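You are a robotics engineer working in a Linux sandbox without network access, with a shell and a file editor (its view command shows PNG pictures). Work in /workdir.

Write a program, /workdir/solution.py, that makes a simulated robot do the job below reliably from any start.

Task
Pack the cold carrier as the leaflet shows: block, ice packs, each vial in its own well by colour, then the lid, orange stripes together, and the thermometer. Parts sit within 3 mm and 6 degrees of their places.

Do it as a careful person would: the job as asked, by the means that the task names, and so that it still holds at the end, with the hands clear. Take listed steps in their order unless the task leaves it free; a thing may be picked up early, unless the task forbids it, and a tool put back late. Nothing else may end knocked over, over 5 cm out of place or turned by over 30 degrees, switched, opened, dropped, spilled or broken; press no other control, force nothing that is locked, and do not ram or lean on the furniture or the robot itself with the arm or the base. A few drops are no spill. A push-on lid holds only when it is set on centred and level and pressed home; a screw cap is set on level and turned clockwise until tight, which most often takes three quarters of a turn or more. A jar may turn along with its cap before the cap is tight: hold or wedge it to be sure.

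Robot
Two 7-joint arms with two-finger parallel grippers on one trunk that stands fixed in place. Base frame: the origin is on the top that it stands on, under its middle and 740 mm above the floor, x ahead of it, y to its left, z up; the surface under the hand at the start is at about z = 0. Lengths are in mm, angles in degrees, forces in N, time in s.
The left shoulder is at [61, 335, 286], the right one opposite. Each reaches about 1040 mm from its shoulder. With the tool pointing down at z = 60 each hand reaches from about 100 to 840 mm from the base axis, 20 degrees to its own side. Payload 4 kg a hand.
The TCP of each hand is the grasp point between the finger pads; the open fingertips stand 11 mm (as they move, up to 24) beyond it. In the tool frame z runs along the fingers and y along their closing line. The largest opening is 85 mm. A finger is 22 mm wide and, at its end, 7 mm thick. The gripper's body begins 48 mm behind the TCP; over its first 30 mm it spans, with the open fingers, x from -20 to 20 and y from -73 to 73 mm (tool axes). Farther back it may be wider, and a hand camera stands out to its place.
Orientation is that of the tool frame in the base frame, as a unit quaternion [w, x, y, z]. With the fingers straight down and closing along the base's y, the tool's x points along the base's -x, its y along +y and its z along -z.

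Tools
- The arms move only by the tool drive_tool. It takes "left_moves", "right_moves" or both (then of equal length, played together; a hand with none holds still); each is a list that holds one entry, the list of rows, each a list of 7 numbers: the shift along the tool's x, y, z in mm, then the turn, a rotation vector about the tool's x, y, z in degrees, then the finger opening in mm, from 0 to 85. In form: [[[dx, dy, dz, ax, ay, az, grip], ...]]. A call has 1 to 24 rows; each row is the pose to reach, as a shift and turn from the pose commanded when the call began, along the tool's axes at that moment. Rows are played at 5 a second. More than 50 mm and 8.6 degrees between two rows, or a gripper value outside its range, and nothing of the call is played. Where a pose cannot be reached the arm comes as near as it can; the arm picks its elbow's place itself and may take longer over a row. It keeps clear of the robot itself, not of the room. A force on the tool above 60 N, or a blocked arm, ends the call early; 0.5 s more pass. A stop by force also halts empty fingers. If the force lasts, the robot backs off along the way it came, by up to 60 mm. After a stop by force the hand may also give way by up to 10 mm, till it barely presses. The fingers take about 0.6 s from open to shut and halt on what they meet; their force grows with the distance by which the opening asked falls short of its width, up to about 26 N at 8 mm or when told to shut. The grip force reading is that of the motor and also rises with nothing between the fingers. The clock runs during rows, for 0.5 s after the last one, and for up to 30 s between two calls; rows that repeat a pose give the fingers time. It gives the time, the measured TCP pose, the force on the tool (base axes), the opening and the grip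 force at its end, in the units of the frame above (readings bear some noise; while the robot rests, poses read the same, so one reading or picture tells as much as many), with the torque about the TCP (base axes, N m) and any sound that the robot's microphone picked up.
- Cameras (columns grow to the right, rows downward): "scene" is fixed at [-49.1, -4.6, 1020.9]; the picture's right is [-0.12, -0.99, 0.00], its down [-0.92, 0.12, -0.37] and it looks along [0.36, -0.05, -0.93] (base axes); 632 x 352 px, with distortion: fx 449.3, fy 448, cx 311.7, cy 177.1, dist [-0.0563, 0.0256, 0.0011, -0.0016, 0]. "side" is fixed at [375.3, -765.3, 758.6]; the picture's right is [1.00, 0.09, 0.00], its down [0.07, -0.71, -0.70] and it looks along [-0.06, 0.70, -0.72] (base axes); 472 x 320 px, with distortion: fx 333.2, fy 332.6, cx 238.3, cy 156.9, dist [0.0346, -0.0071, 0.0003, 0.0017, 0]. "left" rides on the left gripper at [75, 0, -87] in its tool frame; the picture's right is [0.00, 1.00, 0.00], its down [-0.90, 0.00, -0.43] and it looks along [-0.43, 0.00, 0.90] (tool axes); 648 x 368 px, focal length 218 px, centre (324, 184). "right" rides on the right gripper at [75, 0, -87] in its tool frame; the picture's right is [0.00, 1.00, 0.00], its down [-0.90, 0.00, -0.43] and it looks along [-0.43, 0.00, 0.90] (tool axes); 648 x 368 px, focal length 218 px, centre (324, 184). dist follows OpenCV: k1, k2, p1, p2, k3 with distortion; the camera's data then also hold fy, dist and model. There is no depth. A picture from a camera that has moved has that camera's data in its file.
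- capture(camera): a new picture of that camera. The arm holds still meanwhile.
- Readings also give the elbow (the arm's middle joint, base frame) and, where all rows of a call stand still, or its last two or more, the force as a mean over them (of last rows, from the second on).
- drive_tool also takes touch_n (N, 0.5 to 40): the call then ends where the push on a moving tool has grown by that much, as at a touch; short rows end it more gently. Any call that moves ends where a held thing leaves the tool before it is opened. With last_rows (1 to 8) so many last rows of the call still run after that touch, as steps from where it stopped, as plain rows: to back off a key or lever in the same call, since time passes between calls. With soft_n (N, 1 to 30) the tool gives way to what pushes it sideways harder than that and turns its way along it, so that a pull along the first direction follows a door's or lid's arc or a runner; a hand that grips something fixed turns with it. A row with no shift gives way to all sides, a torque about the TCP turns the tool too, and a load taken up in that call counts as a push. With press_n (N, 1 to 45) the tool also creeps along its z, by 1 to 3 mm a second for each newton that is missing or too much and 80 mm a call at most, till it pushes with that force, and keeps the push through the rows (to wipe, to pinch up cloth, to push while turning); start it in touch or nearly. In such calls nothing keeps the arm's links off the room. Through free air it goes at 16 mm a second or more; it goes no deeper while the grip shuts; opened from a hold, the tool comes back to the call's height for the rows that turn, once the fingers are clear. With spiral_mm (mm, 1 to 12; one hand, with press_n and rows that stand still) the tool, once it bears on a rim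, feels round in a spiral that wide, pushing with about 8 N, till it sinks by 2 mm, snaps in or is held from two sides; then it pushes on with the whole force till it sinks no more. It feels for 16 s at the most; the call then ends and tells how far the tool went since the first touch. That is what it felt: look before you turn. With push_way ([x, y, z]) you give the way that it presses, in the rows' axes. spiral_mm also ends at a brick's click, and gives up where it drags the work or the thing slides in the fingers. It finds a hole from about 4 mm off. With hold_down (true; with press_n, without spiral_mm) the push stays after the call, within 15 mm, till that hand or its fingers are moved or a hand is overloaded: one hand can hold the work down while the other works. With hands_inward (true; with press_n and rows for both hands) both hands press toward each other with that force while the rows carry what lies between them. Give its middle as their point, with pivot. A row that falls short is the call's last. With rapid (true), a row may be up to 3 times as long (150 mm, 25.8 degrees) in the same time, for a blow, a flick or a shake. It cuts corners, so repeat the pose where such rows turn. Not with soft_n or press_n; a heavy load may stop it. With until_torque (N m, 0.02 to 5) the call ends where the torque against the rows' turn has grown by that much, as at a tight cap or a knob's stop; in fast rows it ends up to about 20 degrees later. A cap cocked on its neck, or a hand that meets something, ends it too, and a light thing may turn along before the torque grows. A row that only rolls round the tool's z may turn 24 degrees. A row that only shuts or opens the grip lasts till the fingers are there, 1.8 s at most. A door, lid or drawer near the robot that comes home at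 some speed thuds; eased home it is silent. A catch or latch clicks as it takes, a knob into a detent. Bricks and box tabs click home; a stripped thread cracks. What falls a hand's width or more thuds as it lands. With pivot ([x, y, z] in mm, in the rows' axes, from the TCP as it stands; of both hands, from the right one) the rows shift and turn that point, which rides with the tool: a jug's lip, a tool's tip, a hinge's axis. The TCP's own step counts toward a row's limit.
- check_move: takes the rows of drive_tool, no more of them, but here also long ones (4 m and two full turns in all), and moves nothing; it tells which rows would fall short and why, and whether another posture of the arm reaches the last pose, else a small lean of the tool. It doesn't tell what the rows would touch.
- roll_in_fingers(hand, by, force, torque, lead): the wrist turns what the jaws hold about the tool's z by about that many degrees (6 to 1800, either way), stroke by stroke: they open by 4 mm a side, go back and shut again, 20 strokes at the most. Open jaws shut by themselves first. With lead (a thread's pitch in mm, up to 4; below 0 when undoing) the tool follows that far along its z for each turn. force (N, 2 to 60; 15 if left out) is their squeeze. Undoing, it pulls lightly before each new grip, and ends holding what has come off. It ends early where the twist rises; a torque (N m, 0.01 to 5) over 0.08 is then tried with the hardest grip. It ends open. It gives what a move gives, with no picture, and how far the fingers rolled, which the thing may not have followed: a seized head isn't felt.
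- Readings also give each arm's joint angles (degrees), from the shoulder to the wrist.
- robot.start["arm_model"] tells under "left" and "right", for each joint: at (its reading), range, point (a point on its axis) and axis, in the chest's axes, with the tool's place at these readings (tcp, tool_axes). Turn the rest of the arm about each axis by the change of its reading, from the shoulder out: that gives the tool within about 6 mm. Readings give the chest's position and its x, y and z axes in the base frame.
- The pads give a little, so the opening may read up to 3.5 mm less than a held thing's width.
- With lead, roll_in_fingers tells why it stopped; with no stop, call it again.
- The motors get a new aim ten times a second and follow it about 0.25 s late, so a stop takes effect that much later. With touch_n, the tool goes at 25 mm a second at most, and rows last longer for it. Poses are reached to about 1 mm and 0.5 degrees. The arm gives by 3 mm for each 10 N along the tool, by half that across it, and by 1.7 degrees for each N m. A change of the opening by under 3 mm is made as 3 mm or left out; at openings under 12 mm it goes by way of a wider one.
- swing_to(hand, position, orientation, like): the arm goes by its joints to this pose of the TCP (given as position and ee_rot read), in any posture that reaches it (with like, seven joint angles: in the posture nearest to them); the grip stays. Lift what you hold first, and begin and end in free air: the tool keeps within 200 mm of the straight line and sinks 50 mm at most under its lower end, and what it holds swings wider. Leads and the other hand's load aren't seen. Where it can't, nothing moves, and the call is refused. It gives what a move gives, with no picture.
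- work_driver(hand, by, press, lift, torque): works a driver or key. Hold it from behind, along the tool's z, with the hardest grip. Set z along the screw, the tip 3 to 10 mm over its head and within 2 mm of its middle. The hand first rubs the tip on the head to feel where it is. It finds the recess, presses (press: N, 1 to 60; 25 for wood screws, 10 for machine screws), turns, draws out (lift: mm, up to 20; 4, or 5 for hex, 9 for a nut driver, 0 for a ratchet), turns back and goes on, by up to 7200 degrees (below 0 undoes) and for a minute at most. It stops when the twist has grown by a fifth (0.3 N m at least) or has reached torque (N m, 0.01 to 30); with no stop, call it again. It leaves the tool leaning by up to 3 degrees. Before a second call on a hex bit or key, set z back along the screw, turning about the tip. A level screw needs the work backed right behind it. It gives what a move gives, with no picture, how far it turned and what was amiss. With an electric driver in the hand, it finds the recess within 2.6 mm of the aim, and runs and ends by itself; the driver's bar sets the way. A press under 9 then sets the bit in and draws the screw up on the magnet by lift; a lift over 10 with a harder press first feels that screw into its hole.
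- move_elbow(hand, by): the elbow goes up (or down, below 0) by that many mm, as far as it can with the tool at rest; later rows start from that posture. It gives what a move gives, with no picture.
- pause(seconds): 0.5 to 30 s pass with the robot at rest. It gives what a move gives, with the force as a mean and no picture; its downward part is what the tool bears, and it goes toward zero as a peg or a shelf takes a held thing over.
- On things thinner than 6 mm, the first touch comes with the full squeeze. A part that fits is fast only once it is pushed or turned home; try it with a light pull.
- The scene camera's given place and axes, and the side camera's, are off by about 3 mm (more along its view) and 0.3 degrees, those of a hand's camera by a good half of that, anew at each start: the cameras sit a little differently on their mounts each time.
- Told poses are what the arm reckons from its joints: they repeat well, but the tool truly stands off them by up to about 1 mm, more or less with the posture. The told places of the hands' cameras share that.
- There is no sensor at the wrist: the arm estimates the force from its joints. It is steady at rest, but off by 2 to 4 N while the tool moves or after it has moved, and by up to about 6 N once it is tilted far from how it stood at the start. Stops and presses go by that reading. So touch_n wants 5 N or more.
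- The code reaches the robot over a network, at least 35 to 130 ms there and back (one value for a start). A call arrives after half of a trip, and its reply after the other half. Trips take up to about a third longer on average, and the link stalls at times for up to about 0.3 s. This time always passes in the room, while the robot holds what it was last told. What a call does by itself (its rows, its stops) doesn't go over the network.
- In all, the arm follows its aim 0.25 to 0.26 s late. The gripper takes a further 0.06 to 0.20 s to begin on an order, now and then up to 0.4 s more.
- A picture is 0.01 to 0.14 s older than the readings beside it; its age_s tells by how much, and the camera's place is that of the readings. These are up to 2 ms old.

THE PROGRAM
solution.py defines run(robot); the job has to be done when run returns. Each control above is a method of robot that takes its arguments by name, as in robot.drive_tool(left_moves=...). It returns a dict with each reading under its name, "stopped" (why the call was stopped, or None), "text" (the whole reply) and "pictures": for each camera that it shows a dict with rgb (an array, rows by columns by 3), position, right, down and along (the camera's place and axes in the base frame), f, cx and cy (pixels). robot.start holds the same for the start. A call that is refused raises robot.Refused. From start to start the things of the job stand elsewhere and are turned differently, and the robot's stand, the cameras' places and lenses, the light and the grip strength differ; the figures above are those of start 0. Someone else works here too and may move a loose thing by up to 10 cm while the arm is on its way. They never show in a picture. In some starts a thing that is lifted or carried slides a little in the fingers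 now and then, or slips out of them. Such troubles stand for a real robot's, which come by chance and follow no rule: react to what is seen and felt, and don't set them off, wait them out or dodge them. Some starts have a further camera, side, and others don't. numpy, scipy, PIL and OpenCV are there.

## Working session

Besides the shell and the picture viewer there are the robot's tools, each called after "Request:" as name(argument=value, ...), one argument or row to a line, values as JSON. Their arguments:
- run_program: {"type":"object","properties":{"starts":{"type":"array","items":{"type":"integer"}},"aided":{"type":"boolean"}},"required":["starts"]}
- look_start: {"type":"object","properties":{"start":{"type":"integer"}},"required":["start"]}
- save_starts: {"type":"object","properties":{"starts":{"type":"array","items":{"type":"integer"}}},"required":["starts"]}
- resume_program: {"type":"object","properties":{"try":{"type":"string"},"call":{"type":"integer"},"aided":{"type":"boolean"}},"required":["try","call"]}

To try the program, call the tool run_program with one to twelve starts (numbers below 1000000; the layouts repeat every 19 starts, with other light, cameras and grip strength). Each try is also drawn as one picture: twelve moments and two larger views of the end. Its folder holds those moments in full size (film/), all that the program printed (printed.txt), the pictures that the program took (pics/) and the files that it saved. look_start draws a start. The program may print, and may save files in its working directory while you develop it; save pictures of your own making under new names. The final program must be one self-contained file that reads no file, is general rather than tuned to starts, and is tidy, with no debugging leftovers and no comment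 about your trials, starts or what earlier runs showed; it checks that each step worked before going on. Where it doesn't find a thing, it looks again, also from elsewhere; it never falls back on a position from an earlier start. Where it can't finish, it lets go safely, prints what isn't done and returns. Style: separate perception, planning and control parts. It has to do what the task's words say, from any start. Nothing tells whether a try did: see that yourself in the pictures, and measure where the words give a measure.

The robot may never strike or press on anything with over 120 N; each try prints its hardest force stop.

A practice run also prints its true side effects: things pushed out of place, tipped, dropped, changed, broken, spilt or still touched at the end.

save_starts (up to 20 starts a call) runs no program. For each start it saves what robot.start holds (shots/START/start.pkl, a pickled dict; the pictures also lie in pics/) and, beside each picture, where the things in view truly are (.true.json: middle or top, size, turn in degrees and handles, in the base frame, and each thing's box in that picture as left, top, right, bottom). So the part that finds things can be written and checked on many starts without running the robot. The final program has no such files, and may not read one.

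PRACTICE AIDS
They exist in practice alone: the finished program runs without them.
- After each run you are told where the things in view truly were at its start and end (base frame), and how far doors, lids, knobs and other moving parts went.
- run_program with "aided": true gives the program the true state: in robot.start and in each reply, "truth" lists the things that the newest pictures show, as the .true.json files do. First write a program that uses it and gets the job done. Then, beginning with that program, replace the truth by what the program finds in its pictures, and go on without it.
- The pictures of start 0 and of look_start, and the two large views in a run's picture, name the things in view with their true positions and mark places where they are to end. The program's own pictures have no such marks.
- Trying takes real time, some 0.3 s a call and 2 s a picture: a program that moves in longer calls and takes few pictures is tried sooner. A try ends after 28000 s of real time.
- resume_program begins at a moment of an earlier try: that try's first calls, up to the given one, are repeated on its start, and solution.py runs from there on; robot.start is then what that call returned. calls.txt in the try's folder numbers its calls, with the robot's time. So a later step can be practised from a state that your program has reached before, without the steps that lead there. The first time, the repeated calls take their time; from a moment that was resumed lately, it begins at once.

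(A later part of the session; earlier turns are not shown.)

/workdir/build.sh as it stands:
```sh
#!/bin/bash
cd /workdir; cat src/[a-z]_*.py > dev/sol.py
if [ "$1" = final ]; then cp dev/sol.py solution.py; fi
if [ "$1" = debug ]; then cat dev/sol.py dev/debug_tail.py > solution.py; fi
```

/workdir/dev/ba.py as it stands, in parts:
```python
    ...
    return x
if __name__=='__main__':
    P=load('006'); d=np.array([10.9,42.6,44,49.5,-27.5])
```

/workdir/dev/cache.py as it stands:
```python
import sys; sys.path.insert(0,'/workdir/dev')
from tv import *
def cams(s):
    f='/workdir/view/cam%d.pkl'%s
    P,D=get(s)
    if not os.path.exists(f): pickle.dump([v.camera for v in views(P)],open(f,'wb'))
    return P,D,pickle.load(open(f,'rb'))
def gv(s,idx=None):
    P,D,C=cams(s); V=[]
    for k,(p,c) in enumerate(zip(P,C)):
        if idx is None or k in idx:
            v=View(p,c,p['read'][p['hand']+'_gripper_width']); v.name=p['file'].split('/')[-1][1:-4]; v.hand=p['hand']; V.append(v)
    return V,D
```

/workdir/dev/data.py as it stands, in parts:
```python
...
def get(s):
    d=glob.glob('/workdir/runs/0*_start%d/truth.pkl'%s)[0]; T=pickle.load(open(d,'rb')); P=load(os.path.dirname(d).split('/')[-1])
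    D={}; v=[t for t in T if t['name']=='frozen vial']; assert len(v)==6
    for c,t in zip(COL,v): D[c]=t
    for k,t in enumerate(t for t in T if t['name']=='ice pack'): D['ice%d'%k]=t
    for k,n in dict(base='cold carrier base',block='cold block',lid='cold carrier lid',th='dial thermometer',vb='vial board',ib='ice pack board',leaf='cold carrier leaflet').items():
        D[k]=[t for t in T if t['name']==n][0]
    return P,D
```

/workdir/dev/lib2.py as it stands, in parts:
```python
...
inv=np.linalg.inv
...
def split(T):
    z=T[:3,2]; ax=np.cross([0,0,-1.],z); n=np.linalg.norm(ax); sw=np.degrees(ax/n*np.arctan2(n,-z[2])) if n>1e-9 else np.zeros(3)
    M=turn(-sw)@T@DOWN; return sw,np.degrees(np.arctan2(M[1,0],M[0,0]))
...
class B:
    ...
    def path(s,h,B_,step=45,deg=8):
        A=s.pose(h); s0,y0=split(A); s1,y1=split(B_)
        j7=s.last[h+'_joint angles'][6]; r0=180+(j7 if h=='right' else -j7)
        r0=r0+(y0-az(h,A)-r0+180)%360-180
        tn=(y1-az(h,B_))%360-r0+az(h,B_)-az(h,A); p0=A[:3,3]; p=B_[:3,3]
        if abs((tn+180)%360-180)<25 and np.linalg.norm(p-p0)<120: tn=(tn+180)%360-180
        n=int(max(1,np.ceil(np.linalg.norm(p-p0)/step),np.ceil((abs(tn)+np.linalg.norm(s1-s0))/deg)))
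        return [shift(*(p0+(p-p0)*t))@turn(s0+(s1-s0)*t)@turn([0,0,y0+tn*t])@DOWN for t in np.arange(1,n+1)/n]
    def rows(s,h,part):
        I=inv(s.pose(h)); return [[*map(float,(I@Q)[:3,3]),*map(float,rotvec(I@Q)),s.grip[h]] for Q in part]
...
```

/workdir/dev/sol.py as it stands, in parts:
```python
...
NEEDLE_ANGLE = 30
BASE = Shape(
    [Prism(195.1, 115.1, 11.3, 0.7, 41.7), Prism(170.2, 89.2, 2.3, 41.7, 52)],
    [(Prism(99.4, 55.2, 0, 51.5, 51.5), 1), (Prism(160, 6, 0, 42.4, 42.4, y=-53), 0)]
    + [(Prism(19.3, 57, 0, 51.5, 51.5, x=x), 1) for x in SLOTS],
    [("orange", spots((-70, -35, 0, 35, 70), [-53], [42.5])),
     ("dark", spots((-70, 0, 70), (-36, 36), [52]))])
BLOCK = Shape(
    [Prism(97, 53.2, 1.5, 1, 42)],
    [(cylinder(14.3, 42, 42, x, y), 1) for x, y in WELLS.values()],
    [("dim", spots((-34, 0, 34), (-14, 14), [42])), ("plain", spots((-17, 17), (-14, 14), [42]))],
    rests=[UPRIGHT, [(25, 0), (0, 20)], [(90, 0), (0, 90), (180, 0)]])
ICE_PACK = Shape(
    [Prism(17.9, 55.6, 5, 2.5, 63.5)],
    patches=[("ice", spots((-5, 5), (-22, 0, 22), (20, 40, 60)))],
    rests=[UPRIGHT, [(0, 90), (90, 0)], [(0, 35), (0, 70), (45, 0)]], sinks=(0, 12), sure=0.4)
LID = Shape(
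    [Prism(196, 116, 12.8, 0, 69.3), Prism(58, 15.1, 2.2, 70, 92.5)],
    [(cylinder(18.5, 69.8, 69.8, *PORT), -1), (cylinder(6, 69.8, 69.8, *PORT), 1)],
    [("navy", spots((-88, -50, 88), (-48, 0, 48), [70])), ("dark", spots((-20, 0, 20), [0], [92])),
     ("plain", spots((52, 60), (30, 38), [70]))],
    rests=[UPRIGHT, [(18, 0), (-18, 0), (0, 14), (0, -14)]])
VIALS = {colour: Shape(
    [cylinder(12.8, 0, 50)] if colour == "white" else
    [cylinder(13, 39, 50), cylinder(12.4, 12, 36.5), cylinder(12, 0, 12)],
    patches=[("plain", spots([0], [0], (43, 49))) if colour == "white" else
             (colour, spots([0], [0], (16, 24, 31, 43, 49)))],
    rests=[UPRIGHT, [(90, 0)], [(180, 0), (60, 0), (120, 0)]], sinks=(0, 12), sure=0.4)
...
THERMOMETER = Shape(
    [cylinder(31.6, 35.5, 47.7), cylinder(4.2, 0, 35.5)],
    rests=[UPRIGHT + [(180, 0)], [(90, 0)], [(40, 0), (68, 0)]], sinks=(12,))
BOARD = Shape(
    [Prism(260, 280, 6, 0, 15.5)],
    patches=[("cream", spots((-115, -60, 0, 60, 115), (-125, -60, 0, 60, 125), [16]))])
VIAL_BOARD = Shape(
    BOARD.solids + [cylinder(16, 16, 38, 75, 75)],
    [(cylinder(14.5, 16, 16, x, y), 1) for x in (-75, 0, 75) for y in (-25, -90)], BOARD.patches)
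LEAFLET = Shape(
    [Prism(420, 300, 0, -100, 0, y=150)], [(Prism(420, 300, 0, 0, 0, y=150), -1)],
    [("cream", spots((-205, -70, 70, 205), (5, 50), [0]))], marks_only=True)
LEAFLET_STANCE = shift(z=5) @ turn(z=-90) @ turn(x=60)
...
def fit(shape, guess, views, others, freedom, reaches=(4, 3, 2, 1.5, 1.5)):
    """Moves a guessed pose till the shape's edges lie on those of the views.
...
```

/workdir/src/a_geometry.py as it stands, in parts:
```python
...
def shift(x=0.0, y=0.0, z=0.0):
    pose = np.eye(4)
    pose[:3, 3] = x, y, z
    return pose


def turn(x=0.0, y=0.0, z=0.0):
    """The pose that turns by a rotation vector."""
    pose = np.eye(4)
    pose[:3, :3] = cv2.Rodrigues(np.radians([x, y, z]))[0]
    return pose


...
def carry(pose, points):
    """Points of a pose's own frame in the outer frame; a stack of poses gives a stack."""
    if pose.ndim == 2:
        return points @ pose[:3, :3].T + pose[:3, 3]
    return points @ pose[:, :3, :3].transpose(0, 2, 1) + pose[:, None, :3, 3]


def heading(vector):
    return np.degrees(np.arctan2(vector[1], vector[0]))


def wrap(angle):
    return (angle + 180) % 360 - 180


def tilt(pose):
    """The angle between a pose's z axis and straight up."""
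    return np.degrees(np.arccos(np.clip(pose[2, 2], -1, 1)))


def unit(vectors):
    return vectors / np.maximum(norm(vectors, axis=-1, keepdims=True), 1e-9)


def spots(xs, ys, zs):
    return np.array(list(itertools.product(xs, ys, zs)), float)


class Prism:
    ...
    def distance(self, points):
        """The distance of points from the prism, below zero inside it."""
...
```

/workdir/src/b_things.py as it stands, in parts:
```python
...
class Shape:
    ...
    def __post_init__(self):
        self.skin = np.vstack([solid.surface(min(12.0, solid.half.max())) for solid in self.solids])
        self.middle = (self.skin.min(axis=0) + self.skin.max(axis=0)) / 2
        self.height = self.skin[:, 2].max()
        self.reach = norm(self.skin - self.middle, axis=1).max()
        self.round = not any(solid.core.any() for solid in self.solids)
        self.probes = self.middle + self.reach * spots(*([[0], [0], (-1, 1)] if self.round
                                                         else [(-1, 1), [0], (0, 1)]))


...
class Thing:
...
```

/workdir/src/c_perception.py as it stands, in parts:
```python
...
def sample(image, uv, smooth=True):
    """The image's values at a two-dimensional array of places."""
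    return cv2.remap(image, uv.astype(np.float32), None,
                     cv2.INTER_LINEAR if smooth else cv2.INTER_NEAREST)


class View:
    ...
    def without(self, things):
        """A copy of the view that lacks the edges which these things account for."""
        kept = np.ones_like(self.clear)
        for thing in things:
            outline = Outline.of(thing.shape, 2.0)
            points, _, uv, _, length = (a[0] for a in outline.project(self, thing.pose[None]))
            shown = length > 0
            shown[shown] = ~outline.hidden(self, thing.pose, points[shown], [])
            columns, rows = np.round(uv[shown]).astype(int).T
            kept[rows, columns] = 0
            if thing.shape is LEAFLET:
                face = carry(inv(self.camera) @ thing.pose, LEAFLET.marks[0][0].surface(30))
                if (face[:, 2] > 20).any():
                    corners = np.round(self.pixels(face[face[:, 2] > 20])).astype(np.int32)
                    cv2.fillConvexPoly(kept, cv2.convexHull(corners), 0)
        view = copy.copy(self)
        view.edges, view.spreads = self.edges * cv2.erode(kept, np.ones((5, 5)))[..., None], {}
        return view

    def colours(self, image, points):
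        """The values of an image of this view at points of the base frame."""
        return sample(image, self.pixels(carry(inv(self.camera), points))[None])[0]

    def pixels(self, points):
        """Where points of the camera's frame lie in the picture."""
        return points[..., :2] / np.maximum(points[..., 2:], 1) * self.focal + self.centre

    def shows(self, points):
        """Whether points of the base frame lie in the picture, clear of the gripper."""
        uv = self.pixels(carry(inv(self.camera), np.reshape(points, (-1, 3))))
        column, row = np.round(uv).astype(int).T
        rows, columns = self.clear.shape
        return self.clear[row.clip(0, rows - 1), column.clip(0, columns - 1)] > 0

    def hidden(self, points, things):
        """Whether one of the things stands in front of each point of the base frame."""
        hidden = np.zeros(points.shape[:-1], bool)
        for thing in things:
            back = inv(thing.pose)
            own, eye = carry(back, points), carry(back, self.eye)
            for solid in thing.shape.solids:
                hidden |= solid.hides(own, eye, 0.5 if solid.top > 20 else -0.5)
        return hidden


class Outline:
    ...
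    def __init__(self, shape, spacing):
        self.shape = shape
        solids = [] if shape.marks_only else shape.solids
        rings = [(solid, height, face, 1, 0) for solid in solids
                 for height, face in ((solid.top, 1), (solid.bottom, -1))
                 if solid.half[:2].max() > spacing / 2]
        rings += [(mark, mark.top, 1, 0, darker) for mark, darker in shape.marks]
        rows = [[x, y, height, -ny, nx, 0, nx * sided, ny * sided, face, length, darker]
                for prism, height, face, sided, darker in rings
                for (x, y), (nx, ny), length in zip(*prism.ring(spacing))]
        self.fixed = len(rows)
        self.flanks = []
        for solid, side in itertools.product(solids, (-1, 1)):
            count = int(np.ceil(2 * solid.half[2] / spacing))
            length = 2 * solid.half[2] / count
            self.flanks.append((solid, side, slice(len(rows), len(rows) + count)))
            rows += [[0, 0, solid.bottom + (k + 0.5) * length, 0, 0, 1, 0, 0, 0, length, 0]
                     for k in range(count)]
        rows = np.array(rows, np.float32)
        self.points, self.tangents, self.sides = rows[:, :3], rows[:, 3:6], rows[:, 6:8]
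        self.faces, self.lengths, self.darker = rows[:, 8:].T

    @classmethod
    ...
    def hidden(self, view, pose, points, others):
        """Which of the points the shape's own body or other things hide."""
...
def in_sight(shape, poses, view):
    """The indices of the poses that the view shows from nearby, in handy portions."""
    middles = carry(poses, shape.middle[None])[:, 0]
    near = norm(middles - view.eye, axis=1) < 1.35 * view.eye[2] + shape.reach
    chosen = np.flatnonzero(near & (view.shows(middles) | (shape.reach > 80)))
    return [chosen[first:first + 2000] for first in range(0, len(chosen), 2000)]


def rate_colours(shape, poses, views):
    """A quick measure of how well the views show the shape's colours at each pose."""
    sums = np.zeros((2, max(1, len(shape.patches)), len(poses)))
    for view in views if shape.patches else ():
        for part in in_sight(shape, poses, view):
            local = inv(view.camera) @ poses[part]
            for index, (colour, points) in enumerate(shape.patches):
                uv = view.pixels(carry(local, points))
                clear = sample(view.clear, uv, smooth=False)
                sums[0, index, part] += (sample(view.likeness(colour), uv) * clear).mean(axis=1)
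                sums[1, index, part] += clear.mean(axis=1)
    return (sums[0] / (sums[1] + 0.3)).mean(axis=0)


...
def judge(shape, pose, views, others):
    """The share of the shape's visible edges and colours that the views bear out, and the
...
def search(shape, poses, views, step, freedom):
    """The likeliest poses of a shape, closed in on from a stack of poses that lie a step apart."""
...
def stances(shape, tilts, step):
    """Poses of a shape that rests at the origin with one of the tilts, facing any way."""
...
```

```bash
cd /workdir; cat > src/d_scene.py <<'E'
TABLE = (50, 680, -620, 640)
FREE = (20, 20, 20, 20, 20, 20)
LEVEL = (20, 20, 10, 0.1, 0.1, 20)
ON_TABLE = (20, 20, 1, 0.1, 0.1, 20)


def around(point, reach):
    """The part of the table within reach of a point, as (x0, x1, y0, y1)."""
    return (max(point[0] - reach, TABLE[0] - 60), point[0] + reach,
            point[1] - reach, point[1] + reach)


def about_middle(shape, pose, rotation):
    """The pose after a turn, given in the base frame's axes, about the shape's middle."""
    middle = carry(pose, shape.middle)
    return shift(*middle) @ rotation @ shift(*-middle) @ pose


def levelled(shape, pose):
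    """The pose laid flat on the face that it nearly rests on; None if it clearly leans."""
    faces = np.vstack([np.eye(3), -np.eye(3)])
    if shape.round:
        faces = np.array([[0, 0, 1], [0, 0, -1], unit(pose[2, :3] * [1, 1, 0])])
    up = pose[:3, :3] @ faces[(faces @ pose[2, :3]).argmax()]
    if up[2] < np.cos(np.radians(8)):
        return None
    return about_middle(shape, pose, turn(*np.degrees(np.cross(up, [0, 0, 1]))))


def cap_end_up(pose, views, others):
    """A lying vial's pose with z toward the cap, which is the end that looks like the label."""
    shape = VIALS["white"]
    bands = spots([0], [0], (3.5, 6, 8, 19, 25, 31, 42, 44, 46.5))
    contrast = np.zeros((2, 2))
    for view in views:
        points = carry(pose, bands)
        aside = np.cross(np.cross(pose[:3, 2], view.eye - points), pose[:3, 2])
        points += 6 * unit(aside)
        shown = (view.shows(points) & ~view.hidden(points, others)).reshape(3, 3)
        seen = np.log(view.colours(view.rgb, points) + 5).reshape(3, 3, 3)
        if shown.any(axis=1).all():
            low, label, high = (band[part].mean(axis=0) for band, part in zip(seen, shown))
            contrast += [[norm(low - label), 1], [norm(high - label), 1]]
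    if contrast[0, 0] >= contrast[1, 0]:
        return pose
    return pose @ shift(z=shape.height) @ turn(x=180)


def read_needle(pose, views):
    """The thermometer's pose, turned as its red needle tells; None if the face isn't seen."""
    angles = np.radians(np.arange(360))
    rays = np.column_stack([np.cos(angles), np.sin(angles), np.zeros(360)])
    redness, count = np.zeros(360), 0
    for view in views:
        hub = carry(pose, np.array([0, 0, THERMOMETER.height]))
        if unit(view.eye - hub) @ pose[:3, 2] < 0.5 or norm(view.eye - hub) > 260:
            continue
        face = spots(*[np.arange(-2, 2.1, 0.2)] * 2, [0]) @ pose[:3, :3].T + hub
        if not view.shows(hub + 10 * rays @ pose[:3, :3].T).all():
            continue
        dark = -view.colours(view.channels, face)[:, 0]
        weights = np.maximum(dark - np.percentile(dark, 85), 0) + 1e-6
        hub = weights @ face / weights.sum()
        for radius in np.arange(3.5, 9.1, 0.5):
            seen = view.colours(view.channels, hub + radius * rays @ pose[:3, :3].T)
            seen = seen[:, 1] - 0.5 * seen[:, 0]
            redness += seen - np.median(seen)
            count += 1
    if not count or redness.max() < 8 * count:
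        return None
    peak = np.maximum(redness - 0.6 * redness.max(), 0)
    return pose @ turn(z=heading(peak @ rays) - NEEDLE_ANGLE)


class Scene:
    """Where the things are, as far as the pictures have shown it."""

    def __init__(self):
        shapes = {"base": BASE, "leaflet": LEAFLET, "first board": BOARD, "second board": BOARD,
                  "lid": LID, "block": BLOCK, "first ice pack": ICE_PACK,
                  "second ice pack": ICE_PACK}
        shapes.update({f"{colour} vial": shape for colour, shape in VIALS.items()
                       if colour != "white"})
        shapes.update({"thermometer": THERMOMETER, "white vial": VIALS["white"]})
        self.things = {name: Thing(name, shape) for name, shape in shapes.items()}

    def known(self, *left_out):
        return [thing for thing in self.things.values()
                if thing.pose is not None and thing not in left_out]

    def missing(self):
        return [thing for thing in self.things.values() if thing.pose is None]

    def ground(self, places, thing):
        """The height of what a thing would rest on at each place."""
        heights = np.zeros(len(places))
        for other in self.known(thing):
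            if other.shape.reach > max(50, 0.9 * thing.shape.reach) and tilt(other.pose) < 10:
                own = carry(inv(other.pose), places)
                for solid in other.shape.solids:
                    own[:, 2] = solid.middle[2]
                    over = (solid.distance(own) < 0) & (solid.half[:2].min() > 20)
                    heights = np.maximum(heights, over * (other.pose[2, 3] + solid.top))
        return heights

    def guesses(self, thing, tilts, area, step):
        """Poses a step apart, all over the area, in which the thing rests with those tilts."""
        places = spots(np.arange(area[0], area[1] + step, step),
                       np.arange(area[2], area[3] + step, step), [0])
        if thing.shape is LEAFLET:
            rests = np.array([turn(z=yaw) @ LEAFLET_STANCE for yaw in range(-12, 13, 4)])
        else:
            rests = stances(thing.shape, tilts, step)
            places[:, 2] = self.ground(places, thing)
        poses = np.repeat(rests, len(places), axis=0)
        poses[:, :3, 3] += np.tile(places, (len(rests), 1))
        standing = (poses[:, 2, 2] > 0.99) & (poses[:, 2, 3] > 10)
        return np.vstack([poses[~standing]] + [shift(z=-sink) @ poses[standing]
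                                               for sink in thing.shape.sinks])

    def rate(self, thing, guess, views, bare):
        """Fits the thing from a guess; gives how well the pictures bear it out, and the pose."""
        shape, others = thing.shape, self.known(thing)
        loose = len(shape.rests) > 1
        poses = [fit(shape, guess, views, others, FREE if loose else ON_TABLE)]
        flat = levelled(shape, poses[0]) if loose else None
        if flat is not None:
            poses.append(fit(shape, flat, views, others, LEVEL, (2, 1.5, 1.5)))
        rated = []
        for bonus, pose in zip((0, 0.025), poses):
            edges, colour, _ = judge(shape, pose, bare, others)
            middle = carry(pose, shape.middle)
            taken = any(norm(other.middle - middle) < 0.4 * shape.reach for other in others
                        if abs(other.shape.reach - shape.reach) < 5)
            buried = carry(pose, shape.skin)[:, 2].min() < -5
            rated.append((0 if taken or buried else (edges + bonus) * min(1, colour + 0.25), pose))
        return max(rated, key=lambda pair: pair[0])

    def find(self, thing, views, area, hints=()):
        """Looks for the thing in the area and at the hinted poses; tells if it was found."""
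        shape = thing.shape
        others = self.known(thing)
        bare = [view.without(others) for view in views] if shape.reach < 80 else views
        step = np.clip(round(shape.reach / 6), 5, 20)
        rated = [self.rate(thing, pose, views, bare) for pose in hints]
        for tilts in shape.rests if area else ():
            freedom = (ON_TABLE if len(shape.rests) == 1 else
                       LEVEL if tilts is shape.rests[0] else FREE)
            guesses = self.guesses(thing, tilts, area, step)
            rated += [self.rate(thing, pose, views, bare)
                      for pose in search(shape, guesses, bare, step, freedom)]
            if max(score for score, _ in rated) > shape.sure:
                break
        self.rated = rated
        score, pose = max(rated, key=lambda pair: pair[0])
        if score < 0.7 * shape.sure:
            return False
        if shape in VIALS.values() and tilt(pose) > 25:
            pose = cap_end_up(pose, views, others)
        thing.pose = pose
        return True

    def find_missing(self, views):
        for thing in self.missing():
            if self.find(thing, views, TABLE) and thing.shape is BOARD:
                self._tell_boards_apart(views)

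    def _tell_boards_apart(self, views):
        """Gives the holes and the post to the board, and the end of it, that shows them best."""
        boards = [thing for thing in self.known() if thing.shape is BOARD]
        if len(boards) == 2:
            options = [(board, board.pose @ turn(z=yaw)) for board in boards for yaw in (0, 180)]
            board, pose = max(options, key=lambda option: (
                judge(VIAL_BOARD, option[1], views, self.known(option[0]))[0]
                / judge(BOARD, option[1], views, self.known(option[0]))[0]))
            board.shape, board.pose = VIAL_BOARD, pose


E
./build.sh; cat > dev/s3.py <<'E'
import sys; sys.path.insert(0,'/workdir/dev')
from cache import *
def tkey(name,D,m):
    if 'board' in name: ks=['vb','ib']
    elif 'ice' in name: ks=['ice0','ice1']
    else: ks=[{'leaflet':'leaf','thermometer':'th'}.get(name,name.split()[0])]
    return min(ks,key=lambda q:norm(m[:2]-D[q]['centre'][:2]))
def err(th,pose,D):
    m=carry(pose,th.shape.middle)
    if th.shape is LEAFLET: m=carry(pose,np.array([0,0,0.]))+[97,0,0]
    k=tkey(th.name,D,m); return norm((m-D[k]['centre'])[:2 if th.shape.reach>150 else 3]),k
if __name__=='__main__':
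  idx=eval(sys.argv[1])
  for s in map(int,sys.argv[2:]):
    V,D=gv(s,idx); S=Scene(); out=[]; t0=time.time()
    for th in S.missing():
        t=time.time(); ok=S.find(th,V,TABLE)
        R=[(sc,err(th,p,D)[0]) for sc,p in S.rated]; tr=max([sc for sc,e in R if e<6] or [0]); fa=max([sc for sc,e in R if e>=12] or [0])
        if ok and th.shape is BOARD: S._tell_boards_apart(V)
        e,k=err(th,th.pose,D) if ok else (99,'')
        a=wrap(heading(th.pose[:,0])-D[k]['yaw']) if ok else 0
        bad=e>4 or (ok and k!='leaf' and abs(tilt(th.pose)-D[k]['tilt'])>8) or (k in('base','lid') and abs(a)>5)
        out.append('%s%s %.0f/%.0f%s(%.0fs)'%('**' if bad else '',k or th.name,tr*100,fa*100,' e%.0f t%.0f'%(e,tilt(th.pose)) if bad and ok else '',time.time()-t))
    vb=[t for t in S.known() if t.shape is VIAL_BOARD]
    print(s,'%.0fs'%(time.time()-t0),'VB',vb and (err(vb[0],vb[0].pose,D)[1],round(wrap(heading(vb[0].pose[:,0])-D['vb']['yaw']))),' '.join(out),flush=True)
    pickle.dump({n:(t.pose,t.shape is VIAL_BOARD) for n,t in S.things.items()},open('/workdir/view/scene%d.pkl'%s,'wb'))
E
export OMP_NUM_THREADS=1 OPENBLAS_NUM_THREADS=1; (timeout 550 python3 dev/s3.py "range(2,14)" 59 61 63 > view/o1.txt 2>&1 &  timeout 550 python3 dev/s3.py "range(2,14)" 60 62 67 > view/o2.txt 2>&1; wait); cat view/o1.txt view/o2.txt
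```

```text
59 44s VB [] base 64/40(2s) **leaflet 0/0(1s) vb 68/42(2s) **second board 0/0(2s) lid 70/14(1s) block 61/33(5s) ice1 63/0(3s) ice0 61/0(2s) green 63/0(1s) red 60/0(1s) yellow 55/0(0s) black 61/16(1s) blue 62/21(1s) th 49/25(2s) white 39/38(22s)
61 88s VB ('vb', 0) base 61/31(1s) **leaflet 0/0(0s) vb 54/0(1s) ib 37/0(2s) lid 72/0(1s) block 58/32(4s) ice1 63/0(3s) ice0 55/14(3s) green 34/0(7s) red 32/20(7s) yellow 48/0(0s) black 34/20(10s) blue 34/29(10s) th 37/28(29s) **white 35/50 e913 t90(8s)
63 106s VB ('vb', 0) base 65/39(1s) **leaflet 0/0(0s) vb 70/32(1s) ib 47/0(2s) lid 67/26(1s) block 62/34(5s) ice1 67/0(3s) ice0 66/0(3s) **green vial 28/16(7s) red 29/21(8s) yellow 42/0(0s) black 32/20(11s) blue 31/23(10s) **thermometer 29/30(30s) **white 0/40 e392 t90(23s)
60 29s VB [] base 58/27(2s) **leaflet 0/0(1s) vb 63/32(1s) **second board 0/0(1s) lid 71/18(1s) block 58/31(4s) ice1 62/0(3s) ice0 60/0(3s) green 56/0(1s) red 56/19(1s) yellow 38/12(7s) black 56/20(1s) blue 57/21(1s) th 54/19(1s) white 49/29(1s)
62 47s VB [] base 65/43(1s) **leaflet 0/0(0s) vb 67/38(1s) **second board 0/30(1s) lid 71/21(1s) block 60/37(4s) ice1 63/0(3s) ice0 63/0(3s) green 64/0(0s) red 64/0(1s) yellow 60/0(0s) black 63/11(1s) blue 65/23(1s) th 42/33(27s) white 58/39(1s)
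67 99s VB ('vb', 0) base 60/36(1s) **leaflet 0/0(0s) vb 63/0(1s) ib 51/0(2s) lid 73/16(1s) block 60/34(5s) ice1 65/0(3s) ice0 64/0(3s) green 50/0(0s) red 30/17(8s) yellow 49/0(0s) black 31/24(11s) blue 33/21(10s) **thermometer 0/27(29s) **white 0/36 e397 t0(24s)
```

```bash
cd /workdir; python3 - <<'E'
p='src/c_perception.py'; s=open(p).read()
s=s.replace('''            shown = length > 0
''','''            shown = (length > 0) & (outline.large | (thing.shape.reach < 30))
''')
s=s.replace('''        rows = [[x, y, height, -ny, nx, 0, nx * sided, ny * sided, face, length, darker]
''','''        rows = [[x, y, height, -ny, nx, 0, nx * sided, ny * sided, face, length, darker,
                 prism.half.max() > 20]
''')
s=s.replace('''0, 0, 1, 0, 0, 0, length, 0]
                     for k in range(count)]''','''0, 0, 1, 0, 0, 0, length, 0,
                      solid.half.max() > 20] for k in range(count)]''')
s=s.replace('''        self.faces, self.lengths, self.darker = rows[:, 8:].T
''','''        self.faces, self.lengths, self.darker = rows[:, 8:11].T
        self.large = rows[:, 11] > 0
''').replace("        self.fixed = len(rows)\n","")
s=s.replace('''def rate_colours(''','''def rate_places(shape, places, views):
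    """A quick measure of how many of the views show any edges round each place."""
    sums = np.zeros((2, len(places)))
    for view in views:
        blur = 0.5 * shape.reach * view.focal / view.eye[2]
        busy = np.minimum(cv2.GaussianBlur(norm(view.edges, axis=2), (0, 0), blur) * blur / 0.3, 1)
        shown = view.shows(places) & (norm(places - view.eye, axis=1) < 1.35 * view.eye[2] + shape.reach)
        if shown.any():
            sums[:, shown] += [view.colours(busy, places[shown]), np.ones(shown.sum())]
    return sums[0] / (sums[1] + 0.3)


def rate_colours(''')
s=s.replace('''        return sample(image, self.pixels(carry(inv(self.camera), points))[None])[0]
''','''        uv = self.pixels(carry(inv(self.camera), points))
        return np.concatenate([sample(image, uv[None, first:first + 30000])[0]
                               for first in range(0, len(uv), 30000)])
''')
open(p,'w').write(s)
p='src/d_scene.py'; s=open(p).read()
s=s.replace('''    def guesses(self, thing, tilts, area, step):
        """Poses a step apart, all over the area, in which the thing rests with those tilts."""
        places = spots(np.arange(area[0], area[1] + step, step),
                       np.arange(area[2], area[3] + step, step), [0])
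        if thing.shape is LEAFLET:
            rests = np.array([turn(z=yaw) @ LEAFLET_STANCE for yaw in range(-12, 13, 4)])
        else:
            rests = stances(thing.shape, tilts, step)
            places[:, 2] = self.ground(places, thing)
''','''    def places(self, thing, views, area, step):
        """Points a step apart on the surfaces of the area, where the thing might be."""
        shape = thing.shape
        places = spots(np.arange(area[0], area[1] + step, step),
                       np.arange(area[2], area[3] + step, step), [0])
        for twin in self.known(thing):
            if twin.shape.solids[0] is shape.solids[0]:
                places = places[norm(places[:, :2] - twin.middle[:2], axis=1) > 0.4 * shape.reach]
        if len(shape.rests) > 1:
            places[:, 2] = self.ground(places, thing)
        if shape.reach < 80:
            busy = rate_places(shape, places + [0, 0, 15], views)
            self.busy = places, busy
            places = places[busy >= 0.4 * busy.max()]
        return places

    def guesses(self, thing, tilts, places, step):
        """The poses in which the thing rests with one of the tilts at one of the places."""
        if thing.shape is LEAFLET:
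            rests = np.array([turn(z=yaw) @ LEAFLET_STANCE for yaw in range(-12, 13, 4)])
        else:
            rests = stances(thing.shape, tilts, step)
''')
s=s.replace("buried = carry(pose","buried = loose and carry(pose")
s=s.replace('''        for tilts in shape.rests if area else ():
''','''        places = self.places(thing, bare, area, step) if area else None
        for tilts in shape.rests if area else ():
''').replace("self.guesses(thing, tilts, area, step)","self.guesses(thing, tilts, places, step)")
open(p,'w').write(s)
p='dev/s3.py'; s=open(p).read()
s=s.replace("        out.append(","        bz=''\n        if ok and th.shape.reach<80: pl,b=S.busy; bz='b%.0f,%.0f%%'%(100*b[norm(pl[:,:2]-D[k]['centre'][:2],axis=1).argmin()]/b.max(),100*(b>.4*b.max()).mean())\n        out.append(bz+")
open(p,'w').write(s)
E
./build.sh; export OMP_NUM_THREADS=1 OPENBLAS_NUM_THREADS=1; (timeout 550 python3 dev/s3.py "range(2,14)" 59 61 63 > view/o1.txt 2>&1 &  timeout 550 python3 dev/s3.py "range(2,14)" 60 62 67 > view/o2.txt 2>&1; wait); cat view/o1.txt view/o2.txt
```

```text
59 43s VB ('ib', -91) base 64/40(2s) leaf 74/35(1s) vb 68/42(2s) **ib 0/70 e373 t0(2s) lid 70/41(1s) b100,88%block 61/33(5s) b99,83%ice1 63/0(3s) b96,82%ice0 61/0(3s) b99,70%green 63/0(1s) b98,70%red 60/0(1s) b98,70%yellow 55/0(1s) b99,70%black 61/19(1s) b100,69%blue 62/6(1s) b99,73%th 49/26(2s) b96,69%white 39/33(19s)
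61 25s VB ('vb', 0) base 61/31(2s) leaf 71/39(1s) vb 54/0(2s) ib 37/13(2s) lid 71/0(2s) b99,88%block 58/32(5s) b98,82%ice1 63/0(3s) b98,81%ice0 55/14(3s) b97,66%green 61/0(0s) b97,66%red 57/0(1s) b94,66%yellow 48/0(1s) b98,66%black 60/18(1s) b99,66%blue 61/5(2s) b99,69%**th 53/19 e4 t9(1s) b98,65%white 50/41(1s)
63 45s VB ('vb', 0) base 65/39(1s) leaf 64/34(1s) vb 70/32(1s) ib 47/30(2s) lid 67/39(1s) b99,87%block 62/34(5s) b100,82%ice1 67/0(3s) b100,82%ice0 66/0(3s) b99,69%green 59/0(1s) b99,69%red 59/0(1s) b97,69%yellow 41/0(1s) b100,69%black 61/6(1s) b99,69%blue 60/3(1s) b99,73%**th 0/29 e6 t8(22s) b98,69%white 55/22(1s)
60 31s VB ('vb', 0) base 58/27(2s) leaf 63/34(1s) vb 63/32(2s) ib 44/28(2s) lid 71/29(1s) b99,89%block 58/31(4s) b100,86%ice1 67/0(3s) b99,86%ice0 66/0(3s) b99,66%green 56/0(1s) b99,66%red 56/0(1s) b97,66%yellow 38/12(6s) b100,66%black 56/20(1s) b99,66%blue 57/4(2s) b90,73%th 54/20(1s) b98,66%white 49/22(1s)
62 48s VB ('ib', 0) base 65/43(1s) leaf 74/42(0s) vb 67/38(1s) **ib 0/61 e351 t0(2s) lid 71/38(1s) b99,90%block 60/37(5s) b99,86%ice1 63/0(3s) b99,85%ice0 63/0(3s) b97,72%green 64/0(0s) b99,72%red 64/0(1s) b97,72%yellow 60/0(1s) b100,72%black 63/11(1s) b99,72%blue 65/4(2s) b98,76%th 42/34(25s) b98,72%white 58/23(1s)
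67 46s VB ('vb', 0) base 60/36(1s) leaf 70/40(0s) vb 63/0(1s) ib 51/30(2s) lid 74/29(1s) b99,90%block 60/34(5s) b99,87%ice1 65/0(3s) b97,87%ice0 64/0(3s) b99,71%green 50/0(1s) b98,71%red 58/0(1s) b99,71%yellow 49/0(1s) b99,71%black 59/14(1s) b99,71%blue 61/6(1s) b61,76%th 42/31(23s) b98,71%white 53/24(1s)
```

```bash
cd /workdir; python3 - <<'E'
p='src/c_perception.py'; s=open(p).read()
s=s.replace('''        busy = np.minimum(cv2.GaussianBlur(norm(view.edges, axis=2), (0, 0), blur) * blur / 0.3, 1)
        shown = view.shows(places) & (norm(places - view.eye, axis=1) < 1.35 * view.eye[2] + shape.reach)
''','''        clear_edges = (norm(view.edges, axis=2) > 0.55).astype(np.float32)
        busy = np.minimum(cv2.GaussianBlur(clear_edges, (0, 0), blur) * blur / 0.5, 1)
        shown = view.shows(places) & view.is_near(places, shape)
''')
s=s.replace('''    near = norm(middles - view.eye, axis=1) < 1.35 * view.eye[2] + shape.reach
    chosen = np.flatnonzero(near & (view.shows(middles) | (shape.reach > 80)))
''','''    chosen = np.flatnonzero(view.is_near(middles, shape) & (view.shows(middles) | (shape.reach > 80)))
''')
s=s.replace('''    def hidden(self, points, things):
        """Whether one of the things''','''    def is_near(self, points, shape):
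        """Whether a shape at each of the points is near enough to be worth looking for."""
        return norm(points - self.eye, axis=1) < 1.35 * self.eye[2] + shape.reach

    def hidden(self, points, things):
        """Whether one of the things''')
open(p,'w').write(s)
p='src/b_things.py'; s=open(p).read()
s=s.replace('''        self.reach =''','''        self.girth = np.ptp(self.skin[:, :2], axis=0).min()
        self.reach =''')
open(p,'w').write(s)
p='src/d_scene.py'; s=open(p).read()
s=s.replace("axis=1) > 0.4 * shape.reach]","axis=1) > 0.9 * shape.girth]")
s=s.replace('''        poses = [fit(shape, guess, views, others, FREE if loose else ON_TABLE)]
        flat = levelled(shape, poses[0]) if loose else None
        if flat is not None:
            poses.append(fit(shape, flat, views, others, LEVEL, (2, 1.5, 1.5)))
''','''        poses = [fit(shape, guess, views, others, FREE if loose else ON_TABLE)]
        flat = [levelled(shape, pose) for pose in (poses[0], guess) if loose]
        poses += [fit(shape, pose, views, others, LEVEL, (3, 2, 1.5, 1.5))
                  for pose in flat if pose is not None][:1]
''').replace('''        flat = [levelled(shape, pose) for pose in (poses[0], guess) if loose]
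        poses += [fit(shape, pose, views, others, LEVEL, (3, 2, 1.5, 1.5))
                  for pose in flat if pose is not None][:1]
''','''        flats = [levelled(shape, pose) for pose in (poses[0], guess) if loose]
        for flat in [flat for flat in flats if flat is not None][:1]:
            poses.append(fit(shape, flat, views, others, LEVEL, (3, 2, 1.5, 1.5)))
''')
s=s.replace("norm(other.middle - middle) < 0.4 * shape.reach for","norm(other.middle - middle) < 0.8 * shape.girth for")
open(p,'w').write(s)
E
./build.sh; export OMP_NUM_THREADS=1 OPENBLAS_NUM_THREADS=1; (timeout 570 python3 dev/s3.py "range(2,14)" 59 61 63 65 67 69 71 73 75 77 > view/o1.txt 2>&1 &  timeout 570 python3 dev/s3.py "range(2,14)" 60 62 64 66 68 70 72 74 76 > view/o2.txt 2>&1; wait); cat view/o1.txt view/o2.txt | sed 's/([0-3]s)//g; s/b\(9[0-9]\|100\),[0-9]*%//g'
```

```text
59 25s VB ('ib', 89) base 64/40 leaf 74/35 vb 68/42 **ib 0/70 e374 t0 lid 70/41 block 61/33 ice1 63/0 ice0 61/0 green 62/0 red 60/0 yellow 55/0 black 61/18 blue 62/7 th 49/26 white 39/33(7s)
61 21s VB ('vb', 0) base 61/31 leaf 71/39 vb 54/0 ib 37/29 lid 71/0 block 58/32 ice1 63/0 ice0 56/14 green 61/0 red 57/0 yellow 48/0 black 60/18 blue 61/6 **th 53/19 e4 t9 white 50/41
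63 30s VB ('ib', 90) base 65/39 leaf 64/34 vb 70/32 **ib 47/56 e344 t0 lid 67/39 block 62/34 ice0 64/0 ice1 58/0 green 59/0 red 59/0 b89,29%yellow 41/0 black 61/5 blue 59/5 th 37/29(11s) white 55/21
65 20s VB ('ib', -88) base 63/37 leaf 74/41 vb 64/33 **ib 0/67 e368 t0 lid 71/0 block 59/30(4s) ice1 65/0 ice0 61/0 green 54/0 red 62/0 yellow 54/0 black 65/22 blue 65/6 th 46/20 white 58/26
67 26s VB ('vb', 0) base 60/36 leaf 70/40 vb 63/0 ib 51/30 lid 74/29 block 60/34 ice1 65/0 ice0 64/0 green 50/0 red 58/0 yellow 49/0 black 59/15 blue 61/6 b60,20%th 42/31(7s) white 53/26
69 26s VB ('vb', 0) base 63/39 leaf 66/41 vb 63/37 ib 52/31 lid 72/0 block 60/34 ice1 68/0 ice0 65/0 green 52/0 red 57/0 yellow 57/0 black 59/22 blue 62/12 th 38/27(7s) white 53/25
71 29s VB ('ib', 90) base 60/32 leaf 67/37 vb 59/25 **ib 0/53 e382 t0 lid 76/19 block 54/30(4s) ice0 63/0 ice1 59/0 green 56/0 red 52/0 yellow 51/0 black 56/9 blue 56/6 th 43/29(9s) white 50/28
73 19s VB ('ib', 0) base 65/39 leaf 75/38 vb 70/38 **ib 45/67 e351 t0 lid 69/34 block 62/34 ice0 62/0 ice1 59/0 green 61/0 red 63/0 yellow 51/0 black 64/16 blue 64/5 th 53/19 white 55/25
75 19s VB ('vb', 90) base 60/31 leaf 71/33 vb 58/24 **vb 43/63 e347 t0 lid 70/26 block 58/30 ice1 62/0 ice0 58/0 green 61/0 red 56/0 yellow 54/0 black 58/19 blue 60/8 th 50/22 white 55/23
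77 25s VB ('ib', -90) base 61/33 leaf 64/40 vb 65/35 **ib 42/56 e348 t0 lid 69/0 block 58/34 ice1 61/0 ice0 58/0 green 59/0 red 56/0 yellow 53/0 black 59/20 blue 60/8 th 43/30(8s) white 55/22
60 23s VB ('ib', 90) base 58/27 leaf 63/34 vb 63/32 **ib 44/53 e355 t0 lid 71/37 block 58/31 ice1 62/0 ice0 60/0 green 56/0 red 56/0 yellow 38/12 black 56/20 blue 57/5 th 54/19 white 49/22
62 29s VB ('ib', 180) base 65/43 leaf 74/42 vb 67/38 **ib 46/65 e357 t0 lid 71/40 block 60/37 ice1 63/0 ice0 63/0 green 64/0 red 64/0 yellow 60/0 black 63/10 blue 65/6 th 45/34(11s) white 58/23
64 29s VB ('ib', -90) base 63/39 leaf 67/36 vb 70/37 **ib 46/60 e350 t0 lid 72/29 block 56/29 ice1 62/0 ice0 61/0 green 53/0 red 57/0 yellow 49/0 black 55/18 blue 61/8 th 43/33(11s) white 45/25
66 21s VB ('vb', 0) base 60/29 leaf 62/29 vb 55/27 ib 37/17 lid 74/20 block 59/32 ice1 60/0 ice0 57/14 green 55/0 red 52/0 yellow 53/0 black 59/9 blue 58/5 b74,27%th 45/20 b87,26%white 41/26
68 35s VB ('ib', 180) base 62/36 leaf 65/35 vb 66/38 **ib 0/56 e347 t0 lid 75/31 block 61/33 ice0 63/0 ice1 59/0 green 54/0 red 59/0 yellow 57/0 black 59/10 blue 60/8 **th 32/34 e1047 t90(10s) b87,27%white 38/32(7s)
70 27s VB ('ib', 90) base 61/31 leaf 69/39 vb 68/38 **ib 44/68 e352 t0 lid 74/29 block 56/30 ice0 64/0 ice1 60/0 green 55/0 red 60/0 yellow 52/0 black 60/20 blue 61/6 th 35/34(9s) white 51/21
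72 28s VB ('ib', -90) base 65/37 leaf 70/36 vb 73/43 **ib 49/58 e352 t0 lid 75/21 block 63/34 ice1 64/0 ice0 64/0 green 60/0 red 59/0 yellow 58/0 black 63/20 blue 60/7 th 41/33(10s) white 56/24
74 22s VB ('vb', 0) base 58/29 leaf 77/24 vb 62/0 ib 41/23 lid 79/26 block 62/34 ice1 62/0 ice0 59/0 green 57/0 red 60/0 yellow 39/9 black 62/9 blue 61/5 th 51/16 white 48/26
76 34s VB ('ib', 180) base 65/40 leaf 74/41 vb 60/30 **ib 48/65 e351 t0 lid 76/28 block 58/32 ice0 66/0 ice1 62/0 green 40/8 red 61/0 yellow 38/8 black 64/6 blue 62/39 th 40/31(10s) white 44/22
```

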